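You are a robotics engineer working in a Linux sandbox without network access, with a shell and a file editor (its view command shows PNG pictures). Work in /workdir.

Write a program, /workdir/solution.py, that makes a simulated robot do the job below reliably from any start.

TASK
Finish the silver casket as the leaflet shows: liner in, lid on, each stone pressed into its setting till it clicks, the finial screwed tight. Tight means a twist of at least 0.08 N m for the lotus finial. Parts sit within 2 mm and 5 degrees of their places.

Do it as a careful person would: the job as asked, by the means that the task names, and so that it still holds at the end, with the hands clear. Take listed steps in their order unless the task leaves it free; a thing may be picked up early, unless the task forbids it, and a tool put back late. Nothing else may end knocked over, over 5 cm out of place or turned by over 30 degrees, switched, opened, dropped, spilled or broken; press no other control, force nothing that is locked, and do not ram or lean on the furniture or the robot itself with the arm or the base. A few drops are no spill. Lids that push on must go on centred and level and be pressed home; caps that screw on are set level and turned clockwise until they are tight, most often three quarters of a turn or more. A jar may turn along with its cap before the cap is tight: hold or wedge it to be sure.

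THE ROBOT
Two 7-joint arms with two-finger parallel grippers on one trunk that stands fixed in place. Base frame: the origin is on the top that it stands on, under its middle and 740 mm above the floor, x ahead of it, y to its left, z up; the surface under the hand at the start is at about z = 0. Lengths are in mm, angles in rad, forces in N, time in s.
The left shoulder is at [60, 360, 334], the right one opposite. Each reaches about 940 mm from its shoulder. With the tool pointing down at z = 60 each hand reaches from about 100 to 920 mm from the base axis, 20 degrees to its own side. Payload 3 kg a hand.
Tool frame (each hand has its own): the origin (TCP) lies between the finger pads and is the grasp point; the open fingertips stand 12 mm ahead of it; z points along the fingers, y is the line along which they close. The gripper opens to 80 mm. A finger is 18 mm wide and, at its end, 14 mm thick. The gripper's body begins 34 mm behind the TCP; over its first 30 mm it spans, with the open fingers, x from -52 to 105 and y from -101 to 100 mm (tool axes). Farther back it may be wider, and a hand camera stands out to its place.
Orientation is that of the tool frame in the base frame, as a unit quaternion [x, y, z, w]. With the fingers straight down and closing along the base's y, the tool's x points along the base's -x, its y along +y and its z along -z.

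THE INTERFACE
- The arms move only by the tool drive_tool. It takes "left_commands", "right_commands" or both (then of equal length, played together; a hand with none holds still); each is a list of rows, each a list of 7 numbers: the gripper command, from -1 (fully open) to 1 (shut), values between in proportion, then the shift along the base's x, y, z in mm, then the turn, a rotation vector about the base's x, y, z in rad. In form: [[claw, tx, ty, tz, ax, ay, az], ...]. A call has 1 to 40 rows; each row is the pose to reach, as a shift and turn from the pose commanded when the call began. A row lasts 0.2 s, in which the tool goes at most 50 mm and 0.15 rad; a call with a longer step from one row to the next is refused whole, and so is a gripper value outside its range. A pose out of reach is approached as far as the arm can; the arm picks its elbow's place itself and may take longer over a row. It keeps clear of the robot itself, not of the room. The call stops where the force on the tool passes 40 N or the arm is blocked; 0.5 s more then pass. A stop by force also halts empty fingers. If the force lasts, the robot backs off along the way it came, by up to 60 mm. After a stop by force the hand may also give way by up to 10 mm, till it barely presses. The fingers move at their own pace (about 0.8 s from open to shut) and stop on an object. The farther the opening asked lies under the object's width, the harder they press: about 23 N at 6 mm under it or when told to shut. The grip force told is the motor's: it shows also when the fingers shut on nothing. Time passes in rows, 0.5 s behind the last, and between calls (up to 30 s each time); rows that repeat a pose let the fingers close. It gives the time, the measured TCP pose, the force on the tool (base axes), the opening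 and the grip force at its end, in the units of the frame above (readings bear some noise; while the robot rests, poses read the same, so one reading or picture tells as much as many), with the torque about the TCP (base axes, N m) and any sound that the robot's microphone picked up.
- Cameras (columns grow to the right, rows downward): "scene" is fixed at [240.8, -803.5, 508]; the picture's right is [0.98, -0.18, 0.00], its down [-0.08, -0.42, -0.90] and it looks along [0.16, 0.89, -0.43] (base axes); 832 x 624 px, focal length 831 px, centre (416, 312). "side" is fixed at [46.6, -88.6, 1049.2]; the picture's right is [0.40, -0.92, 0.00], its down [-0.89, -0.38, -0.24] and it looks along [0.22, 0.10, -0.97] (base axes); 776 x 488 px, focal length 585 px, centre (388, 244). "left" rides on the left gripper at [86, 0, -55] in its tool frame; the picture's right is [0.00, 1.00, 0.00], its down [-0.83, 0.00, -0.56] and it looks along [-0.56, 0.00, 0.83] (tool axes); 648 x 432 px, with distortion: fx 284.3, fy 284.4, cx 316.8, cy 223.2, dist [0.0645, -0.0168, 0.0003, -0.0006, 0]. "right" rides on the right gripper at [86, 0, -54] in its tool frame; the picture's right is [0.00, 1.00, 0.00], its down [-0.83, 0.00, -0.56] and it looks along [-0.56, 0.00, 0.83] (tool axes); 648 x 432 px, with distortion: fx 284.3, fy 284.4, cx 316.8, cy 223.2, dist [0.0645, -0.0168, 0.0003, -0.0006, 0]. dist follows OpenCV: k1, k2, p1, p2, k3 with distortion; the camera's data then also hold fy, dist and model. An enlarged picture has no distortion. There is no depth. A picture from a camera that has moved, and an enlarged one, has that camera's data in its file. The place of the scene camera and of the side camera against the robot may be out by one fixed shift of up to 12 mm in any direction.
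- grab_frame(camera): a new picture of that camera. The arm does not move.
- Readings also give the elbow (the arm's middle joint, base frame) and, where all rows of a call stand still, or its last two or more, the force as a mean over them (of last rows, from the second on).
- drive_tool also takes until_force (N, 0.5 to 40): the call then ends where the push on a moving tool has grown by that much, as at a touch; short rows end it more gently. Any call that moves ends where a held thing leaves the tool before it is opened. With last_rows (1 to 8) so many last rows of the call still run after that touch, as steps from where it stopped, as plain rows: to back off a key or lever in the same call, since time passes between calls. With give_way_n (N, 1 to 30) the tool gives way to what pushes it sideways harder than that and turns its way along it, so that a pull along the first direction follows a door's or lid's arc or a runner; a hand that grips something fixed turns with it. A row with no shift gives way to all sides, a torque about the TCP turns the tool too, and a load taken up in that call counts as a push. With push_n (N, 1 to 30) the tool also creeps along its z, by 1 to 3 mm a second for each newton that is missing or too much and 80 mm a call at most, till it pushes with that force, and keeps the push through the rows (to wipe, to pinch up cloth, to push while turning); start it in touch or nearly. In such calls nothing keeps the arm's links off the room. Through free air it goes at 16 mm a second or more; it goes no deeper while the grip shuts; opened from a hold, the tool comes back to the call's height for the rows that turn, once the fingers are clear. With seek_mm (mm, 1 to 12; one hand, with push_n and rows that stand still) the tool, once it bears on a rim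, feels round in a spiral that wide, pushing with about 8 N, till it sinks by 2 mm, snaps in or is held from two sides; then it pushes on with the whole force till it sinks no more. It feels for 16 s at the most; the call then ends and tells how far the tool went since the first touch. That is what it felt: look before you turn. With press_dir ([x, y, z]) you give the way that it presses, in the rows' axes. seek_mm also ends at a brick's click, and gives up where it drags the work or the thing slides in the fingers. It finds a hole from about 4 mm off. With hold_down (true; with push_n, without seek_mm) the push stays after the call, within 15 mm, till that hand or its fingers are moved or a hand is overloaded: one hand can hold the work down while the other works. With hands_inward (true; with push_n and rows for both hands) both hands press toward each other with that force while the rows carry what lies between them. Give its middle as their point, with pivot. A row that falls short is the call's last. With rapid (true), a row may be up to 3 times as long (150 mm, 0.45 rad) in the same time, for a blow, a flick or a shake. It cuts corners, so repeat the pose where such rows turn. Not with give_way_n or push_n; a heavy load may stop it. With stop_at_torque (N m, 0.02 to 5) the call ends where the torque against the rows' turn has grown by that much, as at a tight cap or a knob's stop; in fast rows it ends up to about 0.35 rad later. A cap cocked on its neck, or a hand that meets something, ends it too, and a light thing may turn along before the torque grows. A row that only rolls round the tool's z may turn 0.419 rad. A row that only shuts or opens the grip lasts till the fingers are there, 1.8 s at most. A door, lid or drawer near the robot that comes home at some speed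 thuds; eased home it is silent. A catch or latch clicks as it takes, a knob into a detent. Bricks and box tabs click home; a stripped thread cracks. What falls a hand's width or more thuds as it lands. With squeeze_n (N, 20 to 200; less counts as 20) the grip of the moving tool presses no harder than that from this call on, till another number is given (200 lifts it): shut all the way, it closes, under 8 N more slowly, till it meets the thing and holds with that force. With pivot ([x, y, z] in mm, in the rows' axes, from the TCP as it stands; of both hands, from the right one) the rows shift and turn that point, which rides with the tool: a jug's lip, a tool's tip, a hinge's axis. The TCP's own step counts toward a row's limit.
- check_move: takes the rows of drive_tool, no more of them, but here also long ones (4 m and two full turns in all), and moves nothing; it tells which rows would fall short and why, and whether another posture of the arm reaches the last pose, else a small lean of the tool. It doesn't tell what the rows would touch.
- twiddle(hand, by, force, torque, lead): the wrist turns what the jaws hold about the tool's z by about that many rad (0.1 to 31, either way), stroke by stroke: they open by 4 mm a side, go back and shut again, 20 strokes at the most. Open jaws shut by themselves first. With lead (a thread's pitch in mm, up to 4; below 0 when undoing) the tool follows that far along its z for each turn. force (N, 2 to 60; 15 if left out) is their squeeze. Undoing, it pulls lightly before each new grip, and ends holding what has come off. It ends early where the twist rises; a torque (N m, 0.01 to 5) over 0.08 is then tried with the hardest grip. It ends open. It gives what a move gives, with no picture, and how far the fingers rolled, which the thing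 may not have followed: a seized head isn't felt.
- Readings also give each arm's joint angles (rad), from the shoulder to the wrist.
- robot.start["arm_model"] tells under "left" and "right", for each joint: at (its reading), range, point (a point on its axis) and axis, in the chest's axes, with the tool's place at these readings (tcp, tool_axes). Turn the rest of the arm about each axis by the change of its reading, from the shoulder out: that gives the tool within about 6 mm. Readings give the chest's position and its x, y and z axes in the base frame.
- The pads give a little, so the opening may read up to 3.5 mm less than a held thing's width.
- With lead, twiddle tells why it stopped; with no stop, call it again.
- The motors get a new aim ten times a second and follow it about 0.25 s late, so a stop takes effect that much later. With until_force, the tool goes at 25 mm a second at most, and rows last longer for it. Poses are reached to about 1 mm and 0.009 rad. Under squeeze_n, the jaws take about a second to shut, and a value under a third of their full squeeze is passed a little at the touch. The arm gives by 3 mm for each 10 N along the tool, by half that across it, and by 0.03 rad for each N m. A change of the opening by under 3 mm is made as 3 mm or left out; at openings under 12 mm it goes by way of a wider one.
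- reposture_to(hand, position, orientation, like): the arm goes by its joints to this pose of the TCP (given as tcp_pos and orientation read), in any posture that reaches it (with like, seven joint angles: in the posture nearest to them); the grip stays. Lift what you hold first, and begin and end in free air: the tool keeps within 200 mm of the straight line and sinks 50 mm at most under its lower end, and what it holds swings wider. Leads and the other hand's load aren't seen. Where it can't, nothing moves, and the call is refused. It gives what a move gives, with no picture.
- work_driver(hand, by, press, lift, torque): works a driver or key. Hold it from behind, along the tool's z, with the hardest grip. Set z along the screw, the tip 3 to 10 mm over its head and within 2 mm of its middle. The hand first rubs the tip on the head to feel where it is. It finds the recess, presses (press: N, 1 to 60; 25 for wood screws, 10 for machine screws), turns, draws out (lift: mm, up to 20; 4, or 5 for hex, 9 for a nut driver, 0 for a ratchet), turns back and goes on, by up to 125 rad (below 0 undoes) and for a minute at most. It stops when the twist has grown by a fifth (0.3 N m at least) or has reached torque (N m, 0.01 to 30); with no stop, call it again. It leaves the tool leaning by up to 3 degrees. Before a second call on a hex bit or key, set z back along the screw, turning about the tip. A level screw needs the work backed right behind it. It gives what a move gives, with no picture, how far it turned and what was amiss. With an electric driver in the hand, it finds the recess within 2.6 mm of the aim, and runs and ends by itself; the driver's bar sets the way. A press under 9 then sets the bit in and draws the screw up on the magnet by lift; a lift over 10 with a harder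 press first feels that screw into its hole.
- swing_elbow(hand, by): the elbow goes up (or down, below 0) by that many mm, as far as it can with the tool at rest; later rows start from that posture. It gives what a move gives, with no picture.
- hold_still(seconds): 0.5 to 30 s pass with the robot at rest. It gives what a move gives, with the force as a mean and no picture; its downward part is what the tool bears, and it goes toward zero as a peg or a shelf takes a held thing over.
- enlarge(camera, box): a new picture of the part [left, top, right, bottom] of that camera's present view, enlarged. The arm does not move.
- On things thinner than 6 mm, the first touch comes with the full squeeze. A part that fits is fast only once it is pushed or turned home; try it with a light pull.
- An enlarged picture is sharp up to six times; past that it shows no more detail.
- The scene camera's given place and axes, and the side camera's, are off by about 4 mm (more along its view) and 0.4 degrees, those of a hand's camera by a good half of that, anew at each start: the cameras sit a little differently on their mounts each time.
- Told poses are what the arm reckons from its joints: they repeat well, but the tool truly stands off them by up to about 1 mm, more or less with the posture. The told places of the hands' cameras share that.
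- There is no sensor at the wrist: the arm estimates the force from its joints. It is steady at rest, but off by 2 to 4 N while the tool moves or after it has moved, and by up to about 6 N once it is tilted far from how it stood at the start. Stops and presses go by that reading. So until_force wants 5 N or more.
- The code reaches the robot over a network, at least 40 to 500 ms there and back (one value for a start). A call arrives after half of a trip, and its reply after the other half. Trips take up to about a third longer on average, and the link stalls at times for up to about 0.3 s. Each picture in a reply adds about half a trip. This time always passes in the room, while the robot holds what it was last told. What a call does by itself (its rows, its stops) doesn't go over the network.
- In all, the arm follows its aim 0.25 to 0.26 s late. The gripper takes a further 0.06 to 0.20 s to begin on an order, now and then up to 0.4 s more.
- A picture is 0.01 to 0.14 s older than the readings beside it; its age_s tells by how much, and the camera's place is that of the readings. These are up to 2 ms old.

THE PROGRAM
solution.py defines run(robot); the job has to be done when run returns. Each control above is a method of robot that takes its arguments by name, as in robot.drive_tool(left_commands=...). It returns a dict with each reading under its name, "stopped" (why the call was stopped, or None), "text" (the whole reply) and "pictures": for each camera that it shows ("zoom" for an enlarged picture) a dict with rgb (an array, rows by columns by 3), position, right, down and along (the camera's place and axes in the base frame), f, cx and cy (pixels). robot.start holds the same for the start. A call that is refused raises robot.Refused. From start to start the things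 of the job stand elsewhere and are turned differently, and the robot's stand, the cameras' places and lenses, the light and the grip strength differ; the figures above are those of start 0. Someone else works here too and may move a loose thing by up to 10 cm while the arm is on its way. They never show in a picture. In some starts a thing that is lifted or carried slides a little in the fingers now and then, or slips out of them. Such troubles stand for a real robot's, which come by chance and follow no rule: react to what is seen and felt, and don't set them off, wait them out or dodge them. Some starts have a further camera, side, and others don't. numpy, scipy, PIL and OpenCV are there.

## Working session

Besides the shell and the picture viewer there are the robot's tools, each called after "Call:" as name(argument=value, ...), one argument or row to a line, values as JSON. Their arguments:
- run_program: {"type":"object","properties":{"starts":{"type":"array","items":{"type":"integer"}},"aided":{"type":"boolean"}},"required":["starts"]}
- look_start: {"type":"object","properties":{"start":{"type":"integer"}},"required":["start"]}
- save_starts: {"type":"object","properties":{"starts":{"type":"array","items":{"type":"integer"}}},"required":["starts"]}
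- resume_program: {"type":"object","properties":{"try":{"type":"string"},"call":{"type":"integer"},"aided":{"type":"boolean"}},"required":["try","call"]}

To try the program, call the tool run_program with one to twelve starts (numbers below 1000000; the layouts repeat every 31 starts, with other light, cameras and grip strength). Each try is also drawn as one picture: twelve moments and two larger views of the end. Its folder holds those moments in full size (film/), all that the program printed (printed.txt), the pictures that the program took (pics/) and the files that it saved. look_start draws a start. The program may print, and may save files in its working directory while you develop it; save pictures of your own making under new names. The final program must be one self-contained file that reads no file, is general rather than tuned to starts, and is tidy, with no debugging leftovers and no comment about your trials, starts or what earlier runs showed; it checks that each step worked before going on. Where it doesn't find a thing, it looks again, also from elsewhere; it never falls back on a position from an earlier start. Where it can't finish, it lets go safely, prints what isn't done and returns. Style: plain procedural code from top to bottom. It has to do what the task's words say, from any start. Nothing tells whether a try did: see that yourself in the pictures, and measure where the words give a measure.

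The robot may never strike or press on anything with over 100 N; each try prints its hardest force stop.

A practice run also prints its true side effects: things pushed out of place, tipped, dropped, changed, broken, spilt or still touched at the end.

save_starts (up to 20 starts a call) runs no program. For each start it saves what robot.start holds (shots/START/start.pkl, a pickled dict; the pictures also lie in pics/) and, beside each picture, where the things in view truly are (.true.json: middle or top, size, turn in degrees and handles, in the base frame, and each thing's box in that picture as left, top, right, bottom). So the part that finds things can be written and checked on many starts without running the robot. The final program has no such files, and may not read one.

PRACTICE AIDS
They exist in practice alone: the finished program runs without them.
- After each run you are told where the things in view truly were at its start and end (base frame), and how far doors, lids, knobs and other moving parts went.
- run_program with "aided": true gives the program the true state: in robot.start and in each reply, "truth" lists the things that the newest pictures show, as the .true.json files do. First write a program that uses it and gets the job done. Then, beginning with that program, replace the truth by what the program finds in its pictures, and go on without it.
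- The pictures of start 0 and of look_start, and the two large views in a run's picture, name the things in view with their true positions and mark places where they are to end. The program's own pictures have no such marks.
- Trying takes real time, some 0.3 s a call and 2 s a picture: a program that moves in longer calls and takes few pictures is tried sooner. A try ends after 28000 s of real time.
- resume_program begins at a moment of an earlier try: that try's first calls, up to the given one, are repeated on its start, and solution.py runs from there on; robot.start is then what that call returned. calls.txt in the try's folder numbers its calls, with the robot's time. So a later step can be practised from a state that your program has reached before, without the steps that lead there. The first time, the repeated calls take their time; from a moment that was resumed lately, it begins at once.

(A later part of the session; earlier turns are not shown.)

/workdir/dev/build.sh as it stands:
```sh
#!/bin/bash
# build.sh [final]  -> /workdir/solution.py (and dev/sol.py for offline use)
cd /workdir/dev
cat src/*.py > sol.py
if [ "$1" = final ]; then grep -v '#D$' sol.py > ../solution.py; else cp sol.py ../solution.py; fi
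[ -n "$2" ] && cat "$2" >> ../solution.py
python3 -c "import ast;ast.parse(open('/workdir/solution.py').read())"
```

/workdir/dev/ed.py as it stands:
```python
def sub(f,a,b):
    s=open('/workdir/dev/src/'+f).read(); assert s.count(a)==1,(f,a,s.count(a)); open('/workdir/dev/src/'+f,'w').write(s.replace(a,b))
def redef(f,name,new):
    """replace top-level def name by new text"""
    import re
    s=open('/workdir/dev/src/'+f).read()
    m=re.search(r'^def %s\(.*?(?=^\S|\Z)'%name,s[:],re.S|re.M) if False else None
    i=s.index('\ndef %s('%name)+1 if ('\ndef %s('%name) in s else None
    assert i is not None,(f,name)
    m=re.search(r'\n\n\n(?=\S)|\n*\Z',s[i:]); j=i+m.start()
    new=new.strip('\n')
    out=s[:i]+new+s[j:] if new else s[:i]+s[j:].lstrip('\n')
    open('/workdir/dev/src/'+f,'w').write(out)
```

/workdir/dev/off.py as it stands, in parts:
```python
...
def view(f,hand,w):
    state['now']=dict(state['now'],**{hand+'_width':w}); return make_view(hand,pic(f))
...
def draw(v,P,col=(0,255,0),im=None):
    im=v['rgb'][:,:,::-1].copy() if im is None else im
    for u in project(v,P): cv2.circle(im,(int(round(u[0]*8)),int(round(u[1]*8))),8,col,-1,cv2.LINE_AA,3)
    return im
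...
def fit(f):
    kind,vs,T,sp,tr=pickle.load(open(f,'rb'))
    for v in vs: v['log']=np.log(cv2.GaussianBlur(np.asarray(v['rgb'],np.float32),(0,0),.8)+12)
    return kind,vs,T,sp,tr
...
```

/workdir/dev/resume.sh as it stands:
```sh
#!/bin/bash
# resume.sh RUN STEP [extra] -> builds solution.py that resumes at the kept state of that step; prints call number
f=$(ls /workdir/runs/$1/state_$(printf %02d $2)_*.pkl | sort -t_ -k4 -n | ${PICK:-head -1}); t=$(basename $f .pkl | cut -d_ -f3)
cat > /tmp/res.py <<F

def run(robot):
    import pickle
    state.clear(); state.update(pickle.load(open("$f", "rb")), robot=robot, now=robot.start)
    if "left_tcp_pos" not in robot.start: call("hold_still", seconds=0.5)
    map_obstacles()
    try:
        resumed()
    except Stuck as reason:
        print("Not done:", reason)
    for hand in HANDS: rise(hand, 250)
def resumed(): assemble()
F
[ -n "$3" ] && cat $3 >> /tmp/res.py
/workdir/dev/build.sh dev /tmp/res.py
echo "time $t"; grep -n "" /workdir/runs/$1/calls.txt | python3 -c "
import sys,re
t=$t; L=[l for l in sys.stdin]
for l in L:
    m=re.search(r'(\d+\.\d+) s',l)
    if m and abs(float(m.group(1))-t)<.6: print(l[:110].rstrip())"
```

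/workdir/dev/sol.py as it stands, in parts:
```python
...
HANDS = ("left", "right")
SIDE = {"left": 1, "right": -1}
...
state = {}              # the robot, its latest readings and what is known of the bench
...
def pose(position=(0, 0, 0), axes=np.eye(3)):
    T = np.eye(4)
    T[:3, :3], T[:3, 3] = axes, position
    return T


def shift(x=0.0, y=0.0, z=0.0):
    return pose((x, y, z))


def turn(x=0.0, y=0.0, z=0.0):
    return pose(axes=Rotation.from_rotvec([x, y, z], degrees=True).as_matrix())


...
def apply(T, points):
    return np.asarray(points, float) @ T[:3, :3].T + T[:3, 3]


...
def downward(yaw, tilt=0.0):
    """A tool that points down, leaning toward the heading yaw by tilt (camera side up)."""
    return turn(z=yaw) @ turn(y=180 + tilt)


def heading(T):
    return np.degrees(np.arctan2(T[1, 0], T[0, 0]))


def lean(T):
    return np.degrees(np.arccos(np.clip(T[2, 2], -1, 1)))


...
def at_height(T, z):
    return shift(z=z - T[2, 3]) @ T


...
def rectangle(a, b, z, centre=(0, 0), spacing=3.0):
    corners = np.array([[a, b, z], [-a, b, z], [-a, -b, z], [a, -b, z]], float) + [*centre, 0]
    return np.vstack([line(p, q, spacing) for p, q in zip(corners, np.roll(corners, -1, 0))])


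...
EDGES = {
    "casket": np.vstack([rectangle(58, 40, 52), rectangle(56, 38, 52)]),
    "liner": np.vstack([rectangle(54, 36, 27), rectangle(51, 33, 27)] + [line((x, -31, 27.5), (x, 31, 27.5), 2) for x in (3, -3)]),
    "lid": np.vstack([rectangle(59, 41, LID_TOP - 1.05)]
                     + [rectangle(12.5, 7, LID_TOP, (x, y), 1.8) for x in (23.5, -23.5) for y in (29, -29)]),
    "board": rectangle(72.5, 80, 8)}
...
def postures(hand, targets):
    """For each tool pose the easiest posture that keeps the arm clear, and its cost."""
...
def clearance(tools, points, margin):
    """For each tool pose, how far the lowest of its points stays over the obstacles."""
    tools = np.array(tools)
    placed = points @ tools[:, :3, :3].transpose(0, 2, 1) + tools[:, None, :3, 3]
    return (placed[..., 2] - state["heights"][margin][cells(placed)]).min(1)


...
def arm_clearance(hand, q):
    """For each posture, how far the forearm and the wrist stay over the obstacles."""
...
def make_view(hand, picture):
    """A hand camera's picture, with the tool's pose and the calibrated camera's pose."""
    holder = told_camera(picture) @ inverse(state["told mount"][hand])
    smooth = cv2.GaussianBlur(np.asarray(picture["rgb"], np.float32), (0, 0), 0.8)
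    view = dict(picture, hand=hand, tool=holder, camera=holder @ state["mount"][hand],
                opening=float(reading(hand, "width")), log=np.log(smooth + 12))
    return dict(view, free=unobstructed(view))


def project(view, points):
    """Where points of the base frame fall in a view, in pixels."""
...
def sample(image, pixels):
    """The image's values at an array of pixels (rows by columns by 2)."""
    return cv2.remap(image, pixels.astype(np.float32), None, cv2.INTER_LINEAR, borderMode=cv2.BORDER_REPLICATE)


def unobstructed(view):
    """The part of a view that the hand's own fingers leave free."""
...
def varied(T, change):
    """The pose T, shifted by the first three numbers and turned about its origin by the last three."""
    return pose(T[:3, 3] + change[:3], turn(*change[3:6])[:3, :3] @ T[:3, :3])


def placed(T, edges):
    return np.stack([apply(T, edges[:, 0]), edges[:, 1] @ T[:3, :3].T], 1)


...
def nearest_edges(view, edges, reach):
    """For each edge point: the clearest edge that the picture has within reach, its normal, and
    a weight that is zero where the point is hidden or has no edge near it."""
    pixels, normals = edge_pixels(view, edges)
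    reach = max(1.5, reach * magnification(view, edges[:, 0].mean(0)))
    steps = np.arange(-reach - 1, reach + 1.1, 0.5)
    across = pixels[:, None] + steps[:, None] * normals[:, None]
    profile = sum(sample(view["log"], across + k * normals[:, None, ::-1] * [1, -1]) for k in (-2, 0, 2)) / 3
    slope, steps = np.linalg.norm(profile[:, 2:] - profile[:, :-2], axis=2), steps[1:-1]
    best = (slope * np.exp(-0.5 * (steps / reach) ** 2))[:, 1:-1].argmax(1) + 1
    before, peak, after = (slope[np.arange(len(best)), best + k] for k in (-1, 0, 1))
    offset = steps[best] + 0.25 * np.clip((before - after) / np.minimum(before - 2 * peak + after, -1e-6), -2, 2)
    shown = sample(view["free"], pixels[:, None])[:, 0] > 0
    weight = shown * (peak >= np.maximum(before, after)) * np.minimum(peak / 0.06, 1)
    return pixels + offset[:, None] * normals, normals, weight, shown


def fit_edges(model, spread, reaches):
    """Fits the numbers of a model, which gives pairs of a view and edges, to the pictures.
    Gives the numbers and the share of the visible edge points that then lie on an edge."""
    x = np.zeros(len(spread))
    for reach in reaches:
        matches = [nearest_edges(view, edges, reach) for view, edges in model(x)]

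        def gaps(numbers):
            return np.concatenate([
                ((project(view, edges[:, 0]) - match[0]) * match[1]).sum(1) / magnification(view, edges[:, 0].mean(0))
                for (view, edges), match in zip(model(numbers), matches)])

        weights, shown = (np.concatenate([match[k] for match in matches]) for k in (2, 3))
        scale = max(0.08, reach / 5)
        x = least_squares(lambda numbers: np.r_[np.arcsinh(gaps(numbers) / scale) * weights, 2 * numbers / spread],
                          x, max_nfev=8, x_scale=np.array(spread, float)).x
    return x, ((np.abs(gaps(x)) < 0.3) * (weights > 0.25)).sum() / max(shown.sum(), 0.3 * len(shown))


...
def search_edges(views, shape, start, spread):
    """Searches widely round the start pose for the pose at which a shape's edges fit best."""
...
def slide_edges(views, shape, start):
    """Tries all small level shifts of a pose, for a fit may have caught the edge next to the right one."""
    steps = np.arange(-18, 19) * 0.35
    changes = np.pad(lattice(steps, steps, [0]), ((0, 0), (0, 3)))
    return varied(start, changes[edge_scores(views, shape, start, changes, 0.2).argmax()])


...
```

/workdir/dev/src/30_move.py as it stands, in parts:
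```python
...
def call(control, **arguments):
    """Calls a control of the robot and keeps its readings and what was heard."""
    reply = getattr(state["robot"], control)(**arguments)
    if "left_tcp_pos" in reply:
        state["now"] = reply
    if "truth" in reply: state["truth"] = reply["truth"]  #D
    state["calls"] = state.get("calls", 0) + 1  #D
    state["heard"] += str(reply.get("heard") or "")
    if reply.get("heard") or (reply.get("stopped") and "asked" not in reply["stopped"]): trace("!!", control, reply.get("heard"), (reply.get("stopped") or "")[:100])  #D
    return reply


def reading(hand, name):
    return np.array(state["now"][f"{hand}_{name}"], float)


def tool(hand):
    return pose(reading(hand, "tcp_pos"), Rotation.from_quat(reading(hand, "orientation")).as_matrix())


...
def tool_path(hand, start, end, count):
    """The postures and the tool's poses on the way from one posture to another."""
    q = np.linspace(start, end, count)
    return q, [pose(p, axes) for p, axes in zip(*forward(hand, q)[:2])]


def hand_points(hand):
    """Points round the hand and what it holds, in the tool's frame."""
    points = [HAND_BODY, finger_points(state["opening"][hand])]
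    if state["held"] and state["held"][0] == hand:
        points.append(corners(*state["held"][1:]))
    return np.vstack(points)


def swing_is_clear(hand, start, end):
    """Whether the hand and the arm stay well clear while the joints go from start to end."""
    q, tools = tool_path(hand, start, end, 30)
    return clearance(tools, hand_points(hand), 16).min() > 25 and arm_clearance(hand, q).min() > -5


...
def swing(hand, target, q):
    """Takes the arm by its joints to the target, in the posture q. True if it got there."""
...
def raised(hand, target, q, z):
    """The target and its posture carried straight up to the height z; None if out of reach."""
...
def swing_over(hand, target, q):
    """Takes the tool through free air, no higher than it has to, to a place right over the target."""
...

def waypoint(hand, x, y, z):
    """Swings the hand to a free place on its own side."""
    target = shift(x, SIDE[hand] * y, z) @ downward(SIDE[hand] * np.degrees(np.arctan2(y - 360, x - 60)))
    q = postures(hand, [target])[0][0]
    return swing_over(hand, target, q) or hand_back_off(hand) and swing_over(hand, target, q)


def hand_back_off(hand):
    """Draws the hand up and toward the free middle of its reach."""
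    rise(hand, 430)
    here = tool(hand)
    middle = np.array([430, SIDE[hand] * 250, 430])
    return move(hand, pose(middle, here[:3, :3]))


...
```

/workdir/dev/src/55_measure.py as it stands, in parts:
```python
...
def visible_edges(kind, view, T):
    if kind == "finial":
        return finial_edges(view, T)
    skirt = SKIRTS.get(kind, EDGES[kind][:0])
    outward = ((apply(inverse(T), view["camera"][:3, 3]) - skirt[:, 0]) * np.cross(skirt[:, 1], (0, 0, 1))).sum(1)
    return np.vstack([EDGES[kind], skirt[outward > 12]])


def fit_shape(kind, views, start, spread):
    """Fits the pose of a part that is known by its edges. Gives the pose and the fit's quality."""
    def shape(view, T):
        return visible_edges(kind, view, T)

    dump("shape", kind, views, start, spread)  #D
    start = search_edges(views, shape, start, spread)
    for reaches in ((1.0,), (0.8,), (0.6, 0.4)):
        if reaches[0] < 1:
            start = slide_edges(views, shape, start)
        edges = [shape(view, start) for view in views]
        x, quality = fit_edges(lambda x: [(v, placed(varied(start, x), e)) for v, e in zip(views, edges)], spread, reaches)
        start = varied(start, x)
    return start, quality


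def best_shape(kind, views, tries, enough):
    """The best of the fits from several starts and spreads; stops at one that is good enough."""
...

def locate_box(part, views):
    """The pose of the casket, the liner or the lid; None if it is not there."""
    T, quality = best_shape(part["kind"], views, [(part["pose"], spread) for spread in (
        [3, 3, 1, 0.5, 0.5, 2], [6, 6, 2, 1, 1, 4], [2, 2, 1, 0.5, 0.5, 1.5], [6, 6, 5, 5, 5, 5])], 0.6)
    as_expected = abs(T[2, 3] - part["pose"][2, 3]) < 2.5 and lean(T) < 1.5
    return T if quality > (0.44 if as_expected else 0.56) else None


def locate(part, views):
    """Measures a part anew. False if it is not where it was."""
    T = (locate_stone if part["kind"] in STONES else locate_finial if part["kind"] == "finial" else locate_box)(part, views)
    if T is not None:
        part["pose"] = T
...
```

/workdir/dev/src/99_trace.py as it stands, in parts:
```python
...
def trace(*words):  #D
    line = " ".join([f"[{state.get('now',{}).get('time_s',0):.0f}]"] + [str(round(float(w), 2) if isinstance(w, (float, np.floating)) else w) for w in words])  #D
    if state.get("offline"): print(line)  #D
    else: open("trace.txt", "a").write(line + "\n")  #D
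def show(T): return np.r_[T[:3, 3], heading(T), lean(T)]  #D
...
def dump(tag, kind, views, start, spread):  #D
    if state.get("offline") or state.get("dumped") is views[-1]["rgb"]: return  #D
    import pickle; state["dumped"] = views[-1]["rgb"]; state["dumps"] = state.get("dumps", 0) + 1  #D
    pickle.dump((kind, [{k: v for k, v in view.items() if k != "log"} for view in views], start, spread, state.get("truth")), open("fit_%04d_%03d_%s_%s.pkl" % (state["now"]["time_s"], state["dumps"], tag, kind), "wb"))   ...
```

View /workdir/runs/018_start3/film.png

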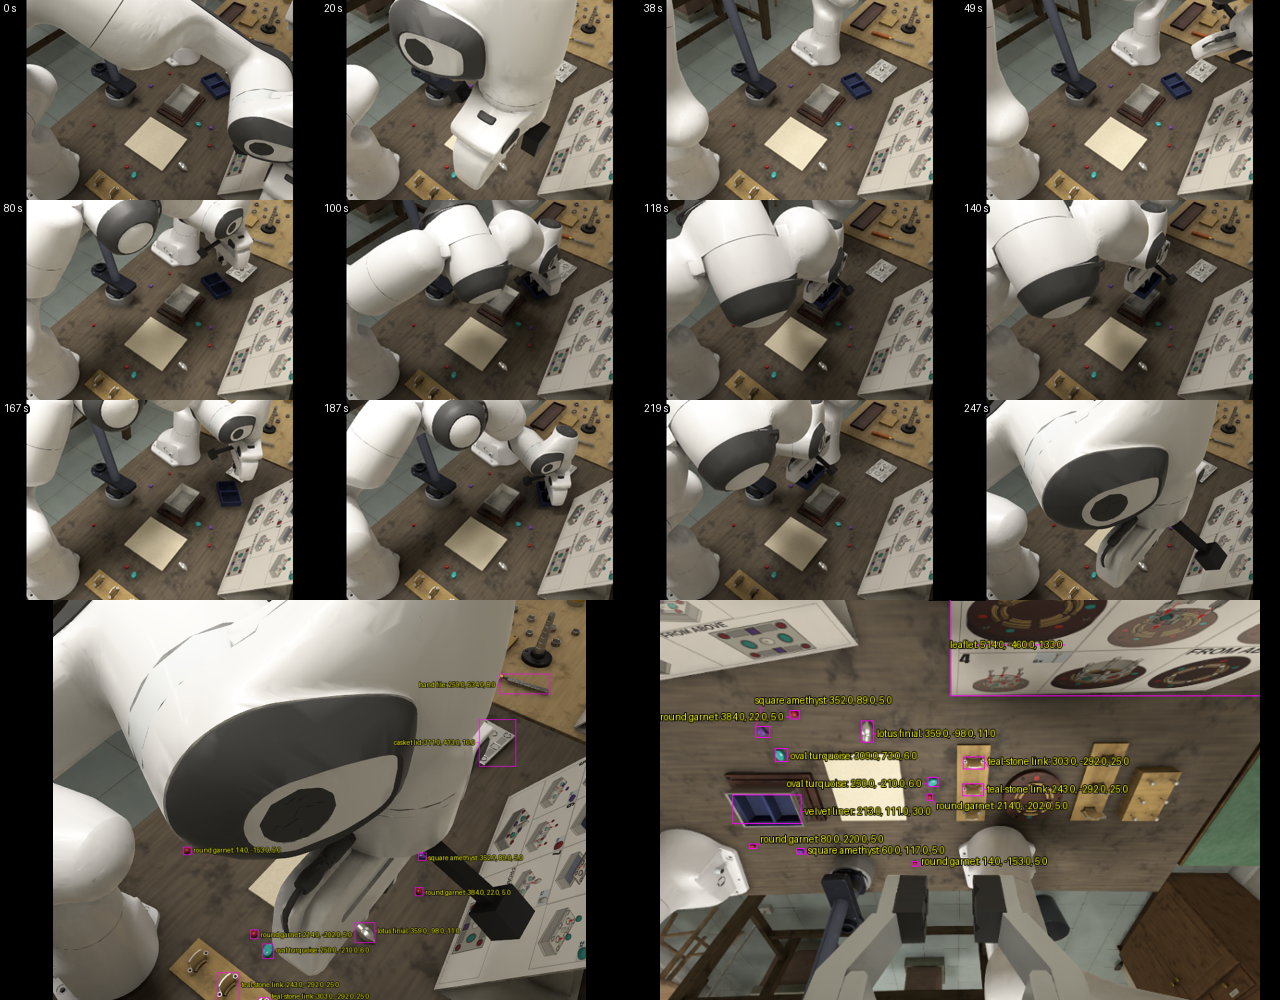

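```bash
cd /workdir/dev && cat > /tmp/y.py <<'E'
def resumed():
    hand='right'
    T=shift(170,-760,430)@downward(-np.degrees(np.arctan2(400,110))); q,c=postures(hand,[T]); q0=reading(hand,"joint angles")
    w=raised(hand,T,q[0],150)
    qs,tools=tool_path(hand,q0,w[1],12)
    print(q0,q,c,w[1],clearance(tools,hand_points(hand),16), arm_clearance(hand,qs), swing_is_clear(hand,q0,w[1]))
E
./resume.sh 018_start3 1 /tmp/y.py
```

```text
time 239.40
193:193 239.4 s drive_tool
```

Call:
resume_program(
  try="018_start3",
  call=199,
)

```text
start 3: the program ran to its end; ended at 247 s after 0 calls; force stops 0; side effects: none; picture: runs/019_start3/film.png
truly, at the start (base frame, mm): velvet liner middle [270.0, 268.0, 14.0], turned -26.0 degrees; casket lid middle [311.0, 413.0, 16.0], turned 83.0 degrees; oval turquoise middle [250.0, -210.0, 6.0], turned -156.0 degrees; oval turquoise middle [309.0, 73.0, 6.0], turned -86.0 degrees; square amethyst middle [352.0, 89.0, 5.0], turned 28.0 degrees; square amethyst middle [60.0, 117.0, 5.0], turned -94.0 degrees; round garnet middle [384.0, 22.0, 5.0], turned 119.0 degrees; round garnet middle [214.0, -202.0, 5.0], turned 44.0 degrees; round garnet middle [80.0, 220.0, 5.0], turned 176.0 degrees; round garnet middle [14.0, -153.0, 5.0], turned -42.0 degrees; lotus finial middle [359.0, -98.0, 11.0], turned 168.0 degrees; leaflet middle [547.0, 113.0, 133.0], turned -81.0 degrees; leaflet middle [514.0, -460.0, 133.0], turned -90.0 degrees; teal-stone link middle [303.0, -292.0, 25.0], turned -90.0 degrees; sorting board middle [233.0, -75.0, 4.0], turned -90.0 degrees
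truly, at the end (base frame, mm): velvet liner middle [213.0, 111.0, 30.0], turned 90.0 degrees; casket lid middle [311.0, 413.0, 16.0], turned 83.0 degrees; oval turquoise middle [250.0, -210.0, 6.0], turned -156.0 degrees; oval turquoise middle [309.0, 73.0, 6.0], turned -86.0 degrees; square amethyst middle [352.0, 89.0, 5.0], turned 28.0 degrees; square amethyst middle [60.0, 117.0, 5.0], turned -94.0 degrees; round garnet middle [384.0, 22.0, 5.0], turned 119.0 degrees; round garnet middle [214.0, -202.0, 5.0], turned 44.0 degrees; round garnet middle [80.0, 220.0, 5.0], turned 176.0 degrees; round garnet middle [14.0, -153.0, 5.0], turned -42.0 degrees; lotus finial middle [359.0, -98.0, 11.0], turned 168.0 degrees; leaflet middle [514.0, -460.0, 133.0], turned -90.0 degrees; teal-stone link middle [303.0, -292.0, 25.0], turned -90.0 degrees; file tray middle [80.0, 740.0, 7.0], turned -90.0 degrees; hand file middle [259.0, 634.0, 8.0], turned 8.0 degrees; teal-stone link middle [243.0, -292.0, 25.0], turned -90.0 degrees
[-1.33  1.27  2.27  2.26 -0.88  1.87 -1.99] [[-1.3  -0.46 -0.    2.28 -0.    1.32  0.  ]] [0.03] [-1.3  -0.46 -0.    2.28 -0.    1.32  0.  ] [291.17 168.16  85.83  16.52 -43.17 -65.08 -70.39 -29.64  14.13  71.18 135.3  208.  ] [147.05 177.58 152.29  74.92  26.65  -6.84 -16.69   9.01  56.25 119.74 191.99 264.  ] False
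```

```bash
cd /workdir/dev && python3 - <<'E'
from ed import *
sub('30_move.py','''    state["heard"] += ''','''    watch(control, reply)  #D
    state["heard"] += ''')
open('src/99_trace.py','a').write('''def watch(control, reply):  #D
    for hand in HANDS if "left_tcp_pos" in reply else ():  #D
        q = np.array(reply[hand + "_joint angles"]); old = state.setdefault("oldq", {}).get(hand, q)  #D
        if abs(q[2] - old[2]) > .45 or hand not in state["oldq"]: trace("  swivel", hand, control, reading(hand, "tcp_pos"), q); state["oldq"][hand] = q  #D
''')
redef('30_move.py','waypoint','''
def waypoint(hand, x, y, z):
    """Swings the hand to a free place on its own side, if need be from high over the bench."""
    target = shift(x, SIDE[hand] * y, z) @ downward(SIDE[hand] * np.degrees(np.arctan2(y - 360, x - 60)))
    q = postures(hand, [target])[0][0]
    if swing_over(hand, target, q):
        return True
    hand_back_off(hand)
    level = pose(tool(hand)[:3, 3], downward(0)[:3, :3])
    return tool(hand)[2, 3] > 400 and swing(hand, level, postures(hand, [level])[0][0]) and swing_over(hand, target, q)
''')
redef('55_measure.py','fit_shape','''
def fit_shape(kind, views, start, spread):
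    """Fits the pose of a part that is known by its edges. Gives the pose and the fit's quality."""
    def shape(view, T):
        return visible_edges(kind, view, T)

    dump("shape", kind, views, start, spread)  #D
    start = search_edges(views, shape, start, spread)
    for reaches in ((0.8,), (0.8,), (0.6, 0.4)):
        start = slide_edges(views, shape, start)
        edges = [shape(view, start) for view in views]
        x, quality = fit_edges(lambda x: [(v, placed(varied(start, x), e)) for v, e in zip(views, edges)],
                               np.maximum(spread, 0.3), reaches)
        start = varied(start, x)
    return start, quality
''')
redef('55_measure.py','locate_box','''
def locate_box(part, views):
    """The pose of the casket, the liner or the lid; None if it is not there."""
    kind, guess = part["kind"], part["pose"]
    floors = np.array({"casket": [0], "liner": [0, 8, 16], "lid": [0, 8, 46]}[kind])
    level = shift(*guess[:2, 3], floors[np.abs(floors - guess[2, 3]).argmin()]) @ turn(z=heading(guess))
    T, quality = best_shape(kind, views, [(level, [k, k, 0.1, 0.05, 0.05, 0.7 * k]) for k in (3, 6, 1.5)], 0.7)
    if quality > 0.44 and abs(T[2, 3] - level[2, 3]) < 2.6 and lean(T) < 1.5:
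        return T
    T, quality = best_shape(kind, views, [(guess, [k] * 6) for k in (2, 4, 7)], 0.7)
    return T if quality > 0.54 else None
''')
E
./build.sh; python3 - <<'E'
from off import *
for run in ('017_start1','018_start3'):
    start(int(run.split('start')[1]))
    for f in sorted(glob.glob('../runs/%s/fit_*shape*'%run)):
        kind,vs,T,sp,tr=fit(f)
        if T[2,3]>60: continue
        if T[2,3]<-3: T=at_height(T,0)
        t=[t for t in tr if kind in t['name'].split()[-1]]
        t0=time.time(); state['offline']=False; import sol; sol.trace=lambda *a: None; sol.dump=lambda *a: None
        qs=[]; o=sol.fit_shape
        def w(*a):
            r=o(*a); qs.append((round(r[1],2),round(r[0][2,3],1))); return r
        sol.fit_shape=w; R=locate_box(dict(kind=kind,pose=T),vs); sol.fit_shape=o
        print(f[-28:-4],len(vs),None if R is None else show(R),t[0]['centre'][:2] if t else None,qs,'%.1fs'%(time.time()-t0))
E
```

```text
fit_0084_001_shape_liner 1 [134.31  78.04  -0.11  72.45   0.16] [105.0, 158.0] [(0.54, -0.1), (0.47, -0.4), (0.48, -0.1)] 1.0s
fit_0107_002_shape_liner 1 None [105.0, 158.0] [(0.22, 0.1), (0.23, -0.0), (0.22, 0.0), (0.25, -3.7), (0.33, -6.9), (0.25, -26.1)] 1.8s
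fit_0194_003_shape_liner 1 [104.82 158.94  -0.26  71.51   0.2 ] [105.0, 158.0] [(0.68, -0.3), (0.67, -0.3), (0.66, -0.3)] 0.7s
it_0212_005_shape_casket 1 [263.03  59.98  -0.61  90.02   0.13] [263.0, 60.0] [(0.85, -0.6)] 0.2s
1/fit_0344_006_shape_lid 1 [261.07 319.54  -0.75  20.59   0.24] [261.0, 318.0] [(0.78, -0.7)] 0.2s
1/fit_0419_007_shape_lid 1 [260.85 319.31  -0.78  20.6    0.27] [261.0, 318.0] [(0.74, -0.8)] 0.3s
1/fit_0456_008_shape_lid 1 None [453.0, -154.0] [(0.17, -0.1), (0.17, 0.0), (0.15, 0.2), (0.17, -3.1), (0.18, -1.9), (0.18, 1.7)] 1.6s
1/fit_0529_009_shape_lid 1 [ 452.86 -152.94   -1.8    82.16    0.11] [453.0, -154.0] [(0.71, -1.8)] 0.3s
it_0551_011_shape_casket 1 [264.03  58.27   0.54  90.18   0.14] [263.0, 60.0] [(0.8, 0.5)] 0.2s
it_0566_013_shape_casket 1 [263.59  57.71   0.46  90.13   0.1 ] [263.0, 59.0] [(0.79, 0.5)] 0.2s
1/fit_0646_019_shape_lid 1 [261.73  58.89  44.15  89.81   0.17] [263.0, 59.0] [(0.62, 44.2), (0.61, 44.2), (0.63, 44.2)] 0.7s
1/fit_0830_027_shape_lid 1 None [350.0, 250.0] [(0.42, 45.3), (0.4, 45.6), (0.42, 45.3), (0.46, 40.5), (0.39, 31.7), (0.4, 29.0)] 1.4s
fit_0085_001_shape_liner 2 [271.12 267.62   1.04 154.14   0.13] [270.0, 268.0] [(0.56, 1.0), (0.53, 1.1), (0.56, 1.0)] 1.4s
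it_0113_002_shape_casket 2 [212.86 112.94   1.22  89.97   0.68] [213.0, 110.0] [(0.59, 1.2), (0.57, 1.2), (0.61, 1.2)] 1.1s
it_0128_004_shape_casket 2 [212.2  111.94   1.22  89.94   0.82] [213.0, 111.0] [(0.67, 1.2), (0.68, 1.2), (0.66, 1.2)] 1.1s
it_0140_006_shape_casket 2 [212.31 112.01   1.08  89.82   0.43] [213.0, 111.0] [(0.71, 1.1)] 0.4s
fit_0172_008_shape_liner 2 [328.48 259.72   0.39 129.66   0.38] [329.0, 260.0] [(0.52, 0.4), (0.53, 0.4), (0.55, 0.4)] 1.5s
it_0205_009_shape_casket 2 [212.73 112.06   1.2   89.84   0.19] [212.0, 111.0] [(0.74, 1.2)] 0.4s
it_0220_011_shape_casket 2 [212.44 112.03   1.23  89.79   0.18] [212.0, 111.0] [(0.71, 1.2)] 0.4s
```

```bash
cd /workdir/dev && python3 - <<'E'
from off import *
import sol; sol.dump=lambda *a: None
ims=[]
for run in ('017_start1','018_start3'):
    start(int(run.split('start')[1]))
    for f in sorted(glob.glob('../runs/%s/fit_*casket*'%run))[:3]:
        kind,vs,T,sp,tr=fit(f); out=[]
        for z in (-3.5,-2,0,2,3.5):
            R,q=fit_shape(kind,vs,shift(*T[:2,3],z)@turn(z=heading(T)),[3,3,.1,.05,.05,2]); out.append((round(q,2),*np.round(R[:3,3],1).tolist()))
        print(f[-24:-4],out)
        if '0551' in f:
            R,q=fit_shape(kind,vs,shift(*T[:2,3],0)@turn(z=heading(T)),[3,3,.1,.05,.05,2]); ims.append(draw(vs[0],apply(R,EDGES[kind][::3,0])))
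kind,vs,T,sp,tr=fit(sorted(glob.glob('../runs/017_start1/fit_*liner*'))[0]); R=locate_box(dict(kind=kind,pose=T),vs); ims.append(draw(vs[0],apply(R,EDGES[kind][:,0])))
cv2.imwrite('../v/m.png',np.hstack([cv2.resize(i,(760,500)) for i in ims]))
E
```

```text
212_005_shape_casket [(0.78, 263.8, 61.1, -3.2), (0.87, 263.8, 61.0, -3.1), (0.86, 263.0, 60.0, -0.6), (0.76, 262.3, 61.0, 1.9), (0.72, 261.5, 61.7, 3.8)]
551_011_shape_casket [(0.6, 262.5, 56.1, -4.1), (0.65, 263.3, 57.1, -1.7), (0.81, 263.9, 58.2, 0.6), (0.79, 263.9, 58.2, 1.3), (0.72, 264.6, 59.5, 3.0)]
566_013_shape_casket [(0.62, 262.0, 55.5, -4.5), (0.72, 263.0, 56.6, -1.9), (0.69, 263.7, 57.7, 0.4), (0.75, 263.4, 57.8, 0.5), (0.81, 264.3, 56.9, 2.9)]
113_002_shape_casket [(0.52, 210.8, 109.2, -3.0), (0.59, 211.8, 112.0, -1.1), (0.57, 212.8, 113.0, 1.2), (0.58, 212.9, 112.9, 1.3), (0.57, 213.9, 111.8, 3.5)]
128_004_shape_casket [(0.58, 209.9, 112.3, -3.3), (0.57, 211.1, 113.0, -1.1), (0.67, 212.2, 111.9, 1.2), (0.67, 212.2, 112.0, 1.2), (0.67, 213.4, 113.3, 3.8)]
140_006_shape_casket [(0.55, 210.2, 112.0, -3.6), (0.61, 211.1, 113.1, -1.3), (0.72, 212.4, 112.0, 1.1), (0.66, 212.3, 112.0, 1.1), (0.65, 213.5, 113.2, 3.6)]
[0] shape liner [111.2   68.7   -0.08  72.71   0.03] [0.44, 0.46, 0.47]
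```

View /workdir/v/m.png

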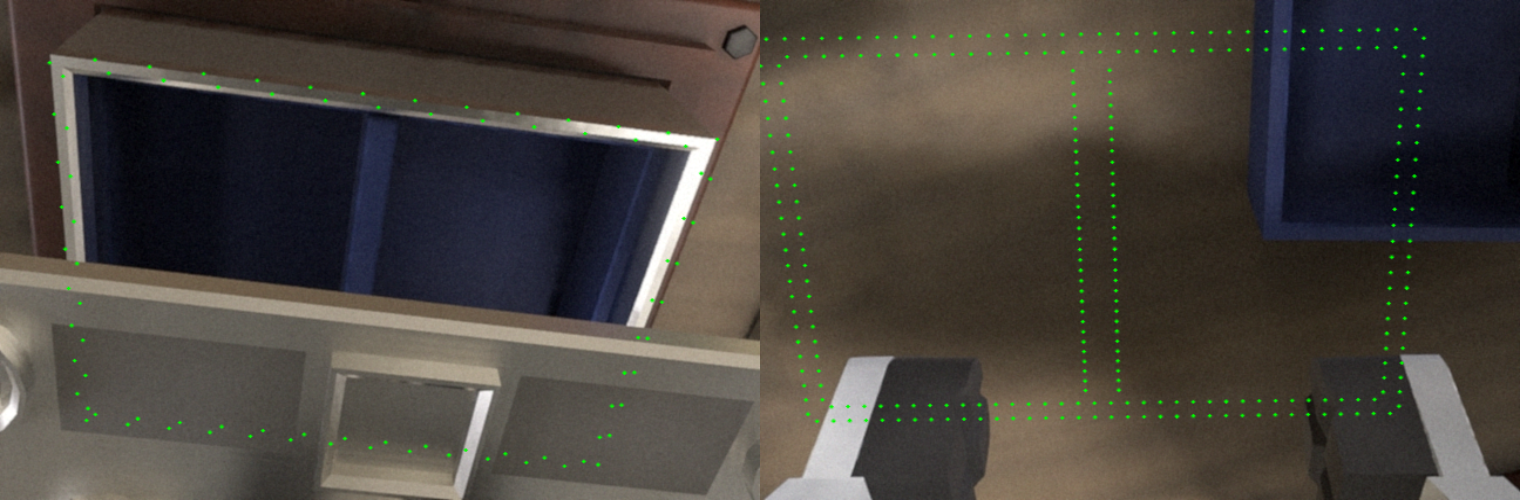

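```bash
cd /workdir/dev && python3 - <<'E'
from off import *
import sol; sol.dump=lambda *a: None
ims=[]
for run,pat,z in (('017_start1','0212',-.6),('017_start1','0551',-1.7),('018_start3','0140',1.1),('015_start1','0133',-.6)):
    start(int(run.split('start')[1]))
    fs=sorted(glob.glob('../runs/%s/fit_%s*casket*'%(run,pat)))
    if not fs: continue
    kind,vs,T,sp,tr=fit(fs[0])
    R,q=fit_shape(kind,vs,shift(*T[:2,3],z)@turn(z=heading(T)),[3,3,.1,.05,.05,2])
    for v in vs:
        X,Y=np.meshgrid(np.arange(-66,66,1/6),np.arange(-48,48,1/6))
        im=sample(v['rgb'],project(v,apply(R,np.dstack([X,Y,0*X+52]))))[:,:,::-1]; im=(255*(im/255.)**.6).astype(np.uint8).copy()
        for p in EDGES['casket'][::4,0]: cv2.circle(im,(int(round((p[0]+66)*6)),int(round((p[1]+48)*6))),1,(0,255,0),-1)
        ims.append(im)
cv2.imwrite('../v/m.png',np.vstack([np.hstack(ims[k:k+2]) for k in (0,2)]))
E
```

```text
(no output)
```

View /workdir/v/m.png

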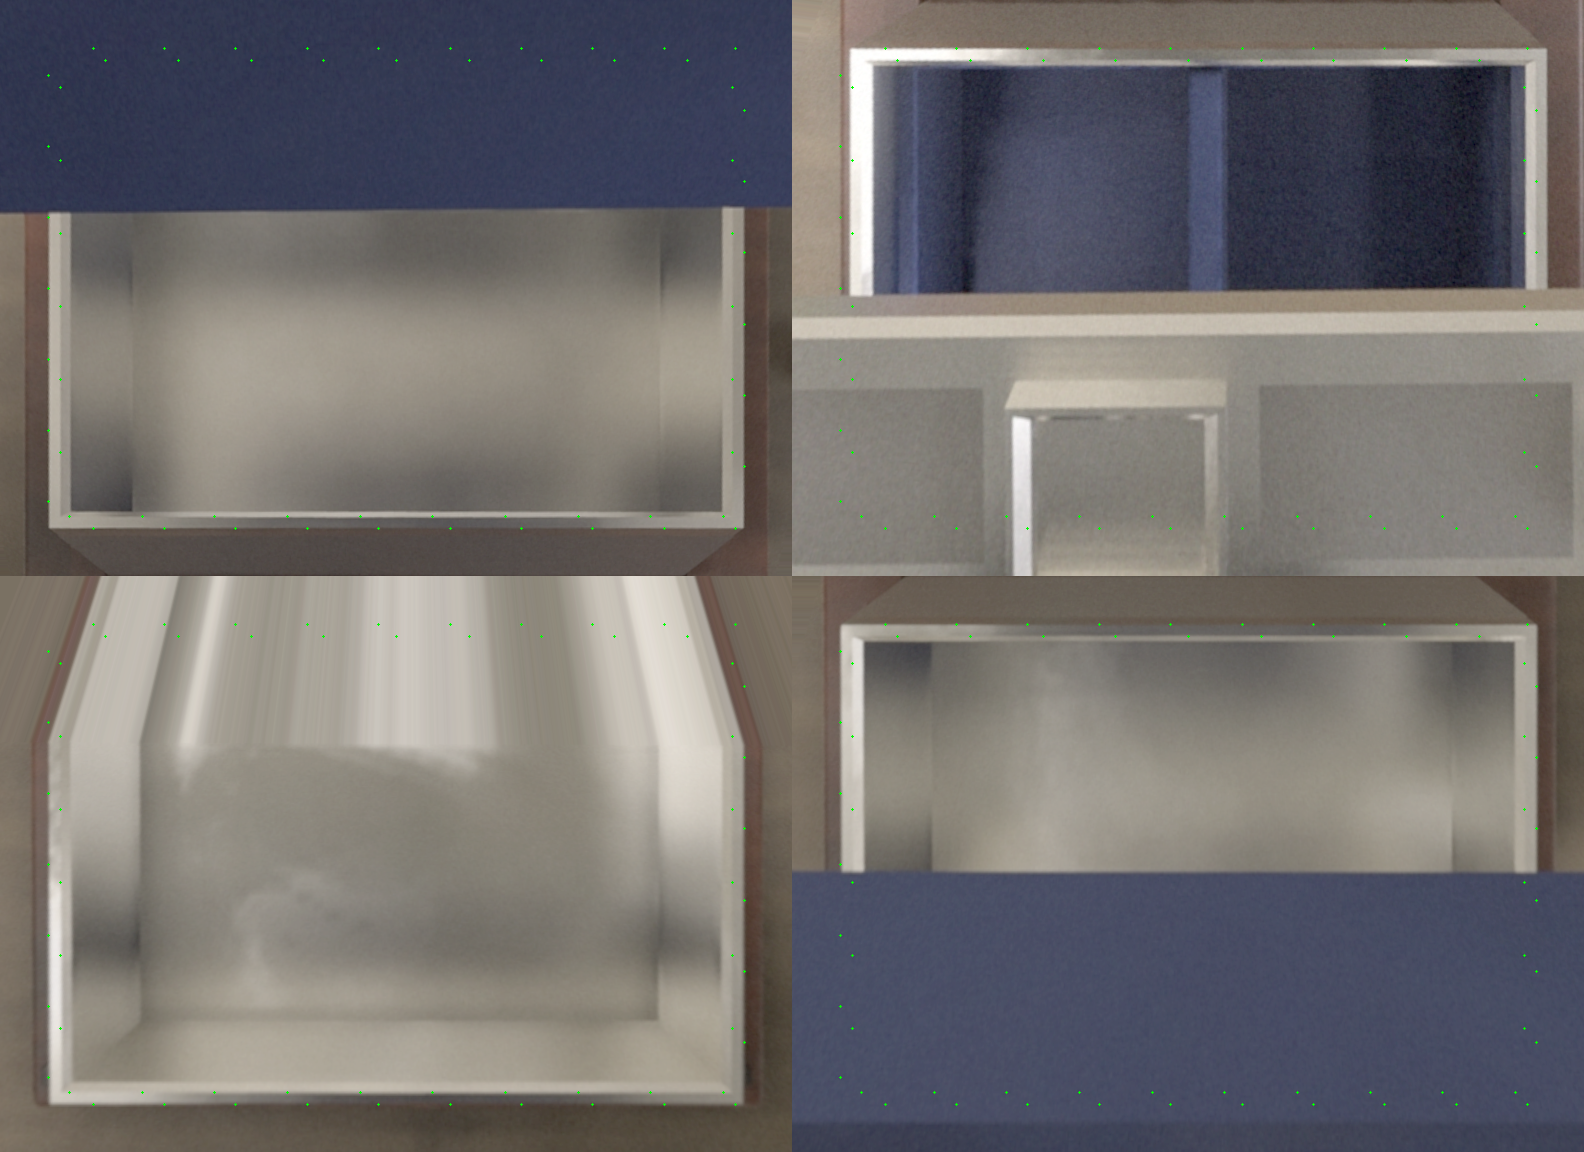

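```bash
cd /workdir/dev && python3 - <<'E'
from ed import *
sub('05_parts.py','rectangle(56, 38, 52)])','rectangle(55, 37, 50)])')
sub('45_fit.py','''    weight = shown * (peak >= np.maximum(before, after)) * np.minimum(peak / 0.06, 1)
''','''    weight = shown * (peak >= np.maximum(before, after)) * np.clip((peak - 2 * view["grain"]) / 0.05, 0, 1)
''')
sub('45_fit.py','(weights > 0.25)).sum()','(weights > 0.1)).sum()')
sub('40_see.py','''    return dict(view, free=unobstructed(view))''','''    grain = np.median(np.linalg.norm(np.diff(view["log"], axis=0), axis=2))
    return dict(view, free=unobstructed(view), grain=grain)''')
E
sed -i "s|    for v in vs: v\['log'\]=np.log(cv2.GaussianBlur(np.asarray(v\['rgb'\],np.float32),(0,0),.8)+12)|&; v['grain']=np.median(np.linalg.norm(np.diff(v['log'],axis=0),axis=2))|" off.py
./build.sh; cat > t_box.py <<'E'
from off import *
import sol,sys; sol.dump=lambda *a: None; sol.trace=lambda *a: None
for run in sys.argv[1:]:
    start(int(run.split('start')[1]))
    for f in sorted(glob.glob('../runs/%s/fit_*shape*'%run)):
        kind,vs,T,sp,tr=fit(f)
        if kind=='finial': continue
        t=[t for t in tr or [] if kind in t['name'].split()[-1]]
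        t0=time.time(); qs=[]; o=sol.fit_shape
        def w(*a):
            r=o(*a); qs.append((round(r[1],2),round(r[0][2,3],1))); return r
        sol.fit_shape=w; R=locate_box(dict(kind=kind,pose=T),vs) if T[2,3]<60 else w(kind,vs,T,sp)[0]; sol.fit_shape=o
        print(os.path.basename(f)[4:-4],len(vs),'g%.3f'%vs[0]['grain'],None if R is None else show(R),t[0]['centre'][:2] if t else None,qs,'%.1fs'%(time.time()-t0))
E
python3 t_box.py 017_start1 018_start3; python3 - <<'E'
from off import *
import sol; sol.dump=lambda *a: None
for run,pat,z in (('017_start1','0212',-.6),('017_start1','0551',-1.7),('018_start3','0140',1.1),('018_start3','0220',1.1)):
    start(int(run.split('start')[1])); kind,vs,T,sp,tr=fit(sorted(glob.glob('../runs/%s/fit_%s*casket*'%(run,pat)))[0])
    R,q=fit_shape(kind,vs,shift(*T[:2,3],z)@turn(z=heading(T)),[3,3,.1,.05,.05,2])
    def model(x):
        e=np.vstack([rectangle(58,40,52),rectangle(55,37,50)]); n=len(rectangle(58,40,52)); e[n:,0]=e[n:,0]*[1+x[6]/55,1+x[6]/37,1]+[0,0,x[7]]
        return [(v,placed(varied(R,x),e)) for v in vs]
    print(fit_edges(model,[1]*6+[2,2],[.8,.6,.4]))
E
```

```text
0084_001_shape_liner 1 g0.022 None [105.0, 158.0] [(0.08, -0.2), (0.11, -0.2), (0.03, -0.0), (0.1, -17.8), (0.07, -18.7), (0.1, -16.8)] 1.5s
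0107_002_shape_liner 1 g0.011 None [105.0, 158.0] [(0.1, 0.1), (0.11, 0.0), (0.04, -0.2), (0.11, -4.6), (0.16, -32.2), (0.19, -51.1)] 1.4s
0194_003_shape_liner 1 g0.015 [104.82 158.94  -0.25  71.51   0.19] [105.0, 158.0] [(0.68, -0.3), (0.68, -0.3), (0.66, -0.3)] 0.7s
0212_004_shape_liner 1 g0.022 [263.05  60.21 120.74 -90.38   0.44] [264.0, 60.0] [(0.56, 120.7)] 0.2s
0212_005_shape_casket 1 g0.015 [263.16  60.05  -0.57  90.04   0.26] [263.0, 60.0] [(0.6, -0.6), (0.6, -0.6), (0.6, -0.6)] 0.5s
0344_006_shape_lid 1 g0.013 [261.08 319.55  -0.75  20.58   0.24] [261.0, 318.0] [(0.78, -0.8)] 0.2s
0419_007_shape_lid 1 g0.013 [260.85 319.31  -0.78  20.61   0.27] [261.0, 318.0] [(0.77, -0.8)] 0.2s
0456_008_shape_lid 1 g0.010 None [453.0, -154.0] [(0.02, -0.1), (0.04, 0.1), (0.03, -0.0), (0.02, -1.4), (0.04, -5.3), (0.07, 4.3)] 1.6s
0529_009_shape_lid 1 g0.019 [ 452.83 -152.94   -1.75   82.17    0.13] [453.0, -154.0] [(0.71, -1.8)] 0.3s
0551_010_shape_lid 1 g0.024 [263.2   58.61 115.49 -90.36   0.37] [263.0, 60.0] [(0.67, 115.5)] 0.2s
0551_011_shape_casket 1 g0.024 [263.01  58.99  -1.26  90.13   0.34] [263.0, 60.0] [(0.6, -1.3), (0.57, -1.2), (0.59, -1.3)] 0.6s
0566_012_shape_lid 1 g0.023 [263.21  56.76 116.9  -90.34   0.73] [263.0, 58.0] [(0.69, 116.9)] 0.3s
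0566_013_shape_casket 1 g0.022 [262.37  58.4   -1.09  90.09   0.41] [263.0, 59.0] [(0.55, -1.1), (0.54, -1.1), (0.56, -1.1)] 0.6s
0646_019_shape_lid 1 g0.016 [261.73  58.89  44.16  89.81   0.18] [263.0, 59.0] [(0.63, 44.2), (0.6, 44.2), (0.6, 44.2)] 0.7s
0830_027_shape_lid 1 g0.015 None [350.0, 250.0] [(0.26, 45.5), (0.26, 45.5), (0.35, 45.9), (0.37, 40.7), (0.3, 31.8), (0.24, 32.3)] 1.5s
0085_001_shape_liner 2 g0.010 [271.12 267.61   1.03 154.14   0.13] [270.0, 268.0] [(0.53, 1.1), (0.54, 1.0), (0.56, 1.0)] 1.3s
0113_002_shape_casket 2 g0.014 [212.98 110.94   1.26  90.05   0.7 ] [213.0, 110.0] [(0.62, 1.3), (0.58, 1.2), (0.61, 1.3)] 1.0s
0113_003_shape_liner 1 g0.019 [213.21 111.22 106.19 -90.13   0.45] [213.0, 110.0] [(0.58, 106.2)] 0.2s
0128_004_shape_casket 2 g0.014 [212.75 111.94   1.14  89.99   0.3 ] [213.0, 111.0] [(0.65, 1.1), (0.65, 1.1), (0.61, 1.1)] 1.0s
0128_005_shape_liner 1 g0.019 [213.93 113.46 110.36 -89.92   1.39] [214.0, 112.0] [(0.56, 110.4)] 0.2s
0140_006_shape_casket 2 g0.014 [212.84 111.91   1.05  89.96   0.58] [213.0, 111.0] [(0.55, 1.1), (0.59, 1.1), (0.62, 1.0)] 1.1s
0140_007_shape_liner 1 g0.020 [212.88 114.86 110.91 -89.89   0.79] [213.0, 113.0] [(0.53, 110.9)] 0.2s
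0172_008_shape_liner 2 g0.013 [328.49 259.72   0.39 129.65   0.39] [329.0, 260.0] [(0.55, 0.4), (0.56, 0.4), (0.55, 0.4)] 1.3s
0205_009_shape_casket 2 g0.014 [212.76 112.02   1.15  89.88   0.27] [212.0, 111.0] [(0.6, 1.2), (0.54, 1.0), (0.57, 1.0)] 1.0s
0205_010_shape_liner 1 g0.019 [212.7  114.36 109.18 -89.99   0.  ] [213.0, 113.0] [(0.53, 109.2)] 0.2s
0220_011_shape_casket 2 g0.014 [212.59 112.06   1.19  89.78   0.04] [212.0, 111.0] [(0.67, 1.2), (0.66, 1.2), (0.67, 1.2)] 1.1s
0220_012_shape_liner 1 g0.019 [213.44 115.11 108.94 -90.31   0.99] [213.0, 114.0] [(0.56, 108.9)] 0.2s
(array([-0.03, -0.03, -0.05, -0.07,  0.02,  0.01, -0.22,  0.69]), 0.9142857142857143)
(array([ 0.53,  0.02,  0.13, -0.03,  0.09, -0.  , -0.37,  0.71]), 0.9416666666666667)
(array([-0.27, -0.14,  0.11, -0.3 ,  0.68,  0.02, -0.28,  0.61]), 0.7857142857142857)
(array([-0.07, -0.01,  0.05, -0.03,  0.08,  0.01,  0.23, -0.7 ]), 0.8525179856115108)
```

```bash
cd /workdir/dev && python3 - <<'E'
from ed import *
sub('05_parts.py','rectangle(55, 37, 50)])','rectangle(54.7, 36.7, 50.7)])')
sub('55_measure.py','quality > 0.44 and','quality > 0.42 and')
sub('55_measure.py','return T if quality > 0.54 else None','return T if quality > 0.48 else None')
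sub('55_measure.py','for k in (3, 6, 1.5)], 0.7)','for k in (3, 6, 1.5)], 0.65)')
E
./build.sh; python3 t_box.py 017_start1 018_start3 | grep casket | cut -c1-140
```

```text
0212_005_shape_casket 1 g0.015 [262.95  59.98  -0.59  90.03   0.08] [263.0, 60.0] [(0.89, -0.6)] 0.2s
0551_011_shape_casket 1 g0.024 [262.96  59.01  -1.21  90.14   0.36] [263.0, 60.0] [(0.91, -1.2)] 0.2s
0566_013_shape_casket 1 g0.022 [262.81  58.32  -1.05  90.11   0.37] [263.0, 59.0] [(0.86, -1.1)] 0.2s
0113_002_shape_casket 2 g0.014 [212.88 110.81   1.31  90.08   0.98] [213.0, 110.0] [(0.78, 1.3)] 0.3s
0128_004_shape_casket 2 g0.014 [212.3  111.92   1.29  90.     0.8 ] [213.0, 111.0] [(0.69, 1.3)] 0.3s
0140_006_shape_casket 2 g0.014 [212.51 111.89   1.16  89.94   0.56] [213.0, 111.0] [(0.76, 1.2)] 0.4s
0205_009_shape_casket 2 g0.014 [212.76 112.02   1.16  89.86   0.28] [212.0, 111.0] [(0.81, 1.2)] 0.3s
0220_011_shape_casket 2 g0.014 [212.52 112.04   1.21  89.79   0.11] [212.0, 111.0] [(0.82, 1.2)] 0.3s
```

Call:
run_program(
  starts=[3],
  aided=true,
)

```text
start 3: the program ran to its end; ended at 990 s after 761 calls; force stops 0; side effects: none; picture: runs/020_start3/film.png
truly, at the start (base frame, mm): velvet liner middle [270.0, 268.0, 14.0], turned -26.0 degrees; casket lid middle [311.0, 413.0, 16.0], turned 83.0 degrees; oval turquoise middle [250.0, -210.0, 6.0], turned -156.0 degrees; oval turquoise middle [309.0, 73.0, 6.0], turned -86.0 degrees; square amethyst middle [352.0, 89.0, 5.0], turned 28.0 degrees; square amethyst middle [60.0, 117.0, 5.0], turned -94.0 degrees; round garnet middle [384.0, 22.0, 5.0], turned 119.0 degrees; round garnet middle [214.0, -202.0, 5.0], turned 44.0 degrees; round garnet middle [80.0, 220.0, 5.0], turned 176.0 degrees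; round garnet middle [14.0, -153.0, 5.0], turned -42.0 degrees; lotus finial middle [359.0, -98.0, 11.0], turned 168.0 degrees; leaflet middle [547.0, 113.0, 133.0], turned -81.0 degrees; leaflet middle [514.0, -460.0, 133.0], turned -90.0 degrees; teal-stone link middle [303.0, -292.0, 25.0], turned -90.0 degrees; sorting board middle [233.0, -75.0, 4.0], turned -90.0 degrees
truly, at the end (base frame, mm): velvet liner middle [213.0, 111.0, 30.0], turned 90.0 degrees; casket lid middle [213.0, 110.0, 62.0], turned 90.0 degrees; oval turquoise middle [213.0, 79.0, 62.0], turned 90.0 degrees; oval turquoise middle [213.0, 141.0, 62.0], turned -90.0 degrees; square amethyst middle [352.0, 89.0, 5.0], turned 28.0 degrees; square amethyst middle [359.0, -22.0, 5.0], turned 20.0 degrees; round garnet middle [384.0, 22.0, 5.0], turned 119.0 degrees; round garnet middle [214.0, -202.0, 5.0], turned 44.0 degrees; round garnet middle [14.0, -153.0, 5.0], turned -42.0 degrees; lotus finial middle [359.0, -98.0, 11.0], turned 168.0 degrees; leaflet middle [547.0, 113.0, 133.0], turned -81.0 degrees; sorting board middle [233.0, -75.0, 4.0], turned -90.0 degrees; silver casket middle [213.0, 110.0, 32.0], turned -90.0 degrees; teal-stone link middle [303.0, -292.0, 25.0], turned -90.0 degrees; teal-stone link middle [243.0, -292.0, 25.0], turned -90.0 degrees; link rest middle [240.0, -292.0, 7.0], turned -90.0 degrees
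Not done: the amethyst would not go in its place
```

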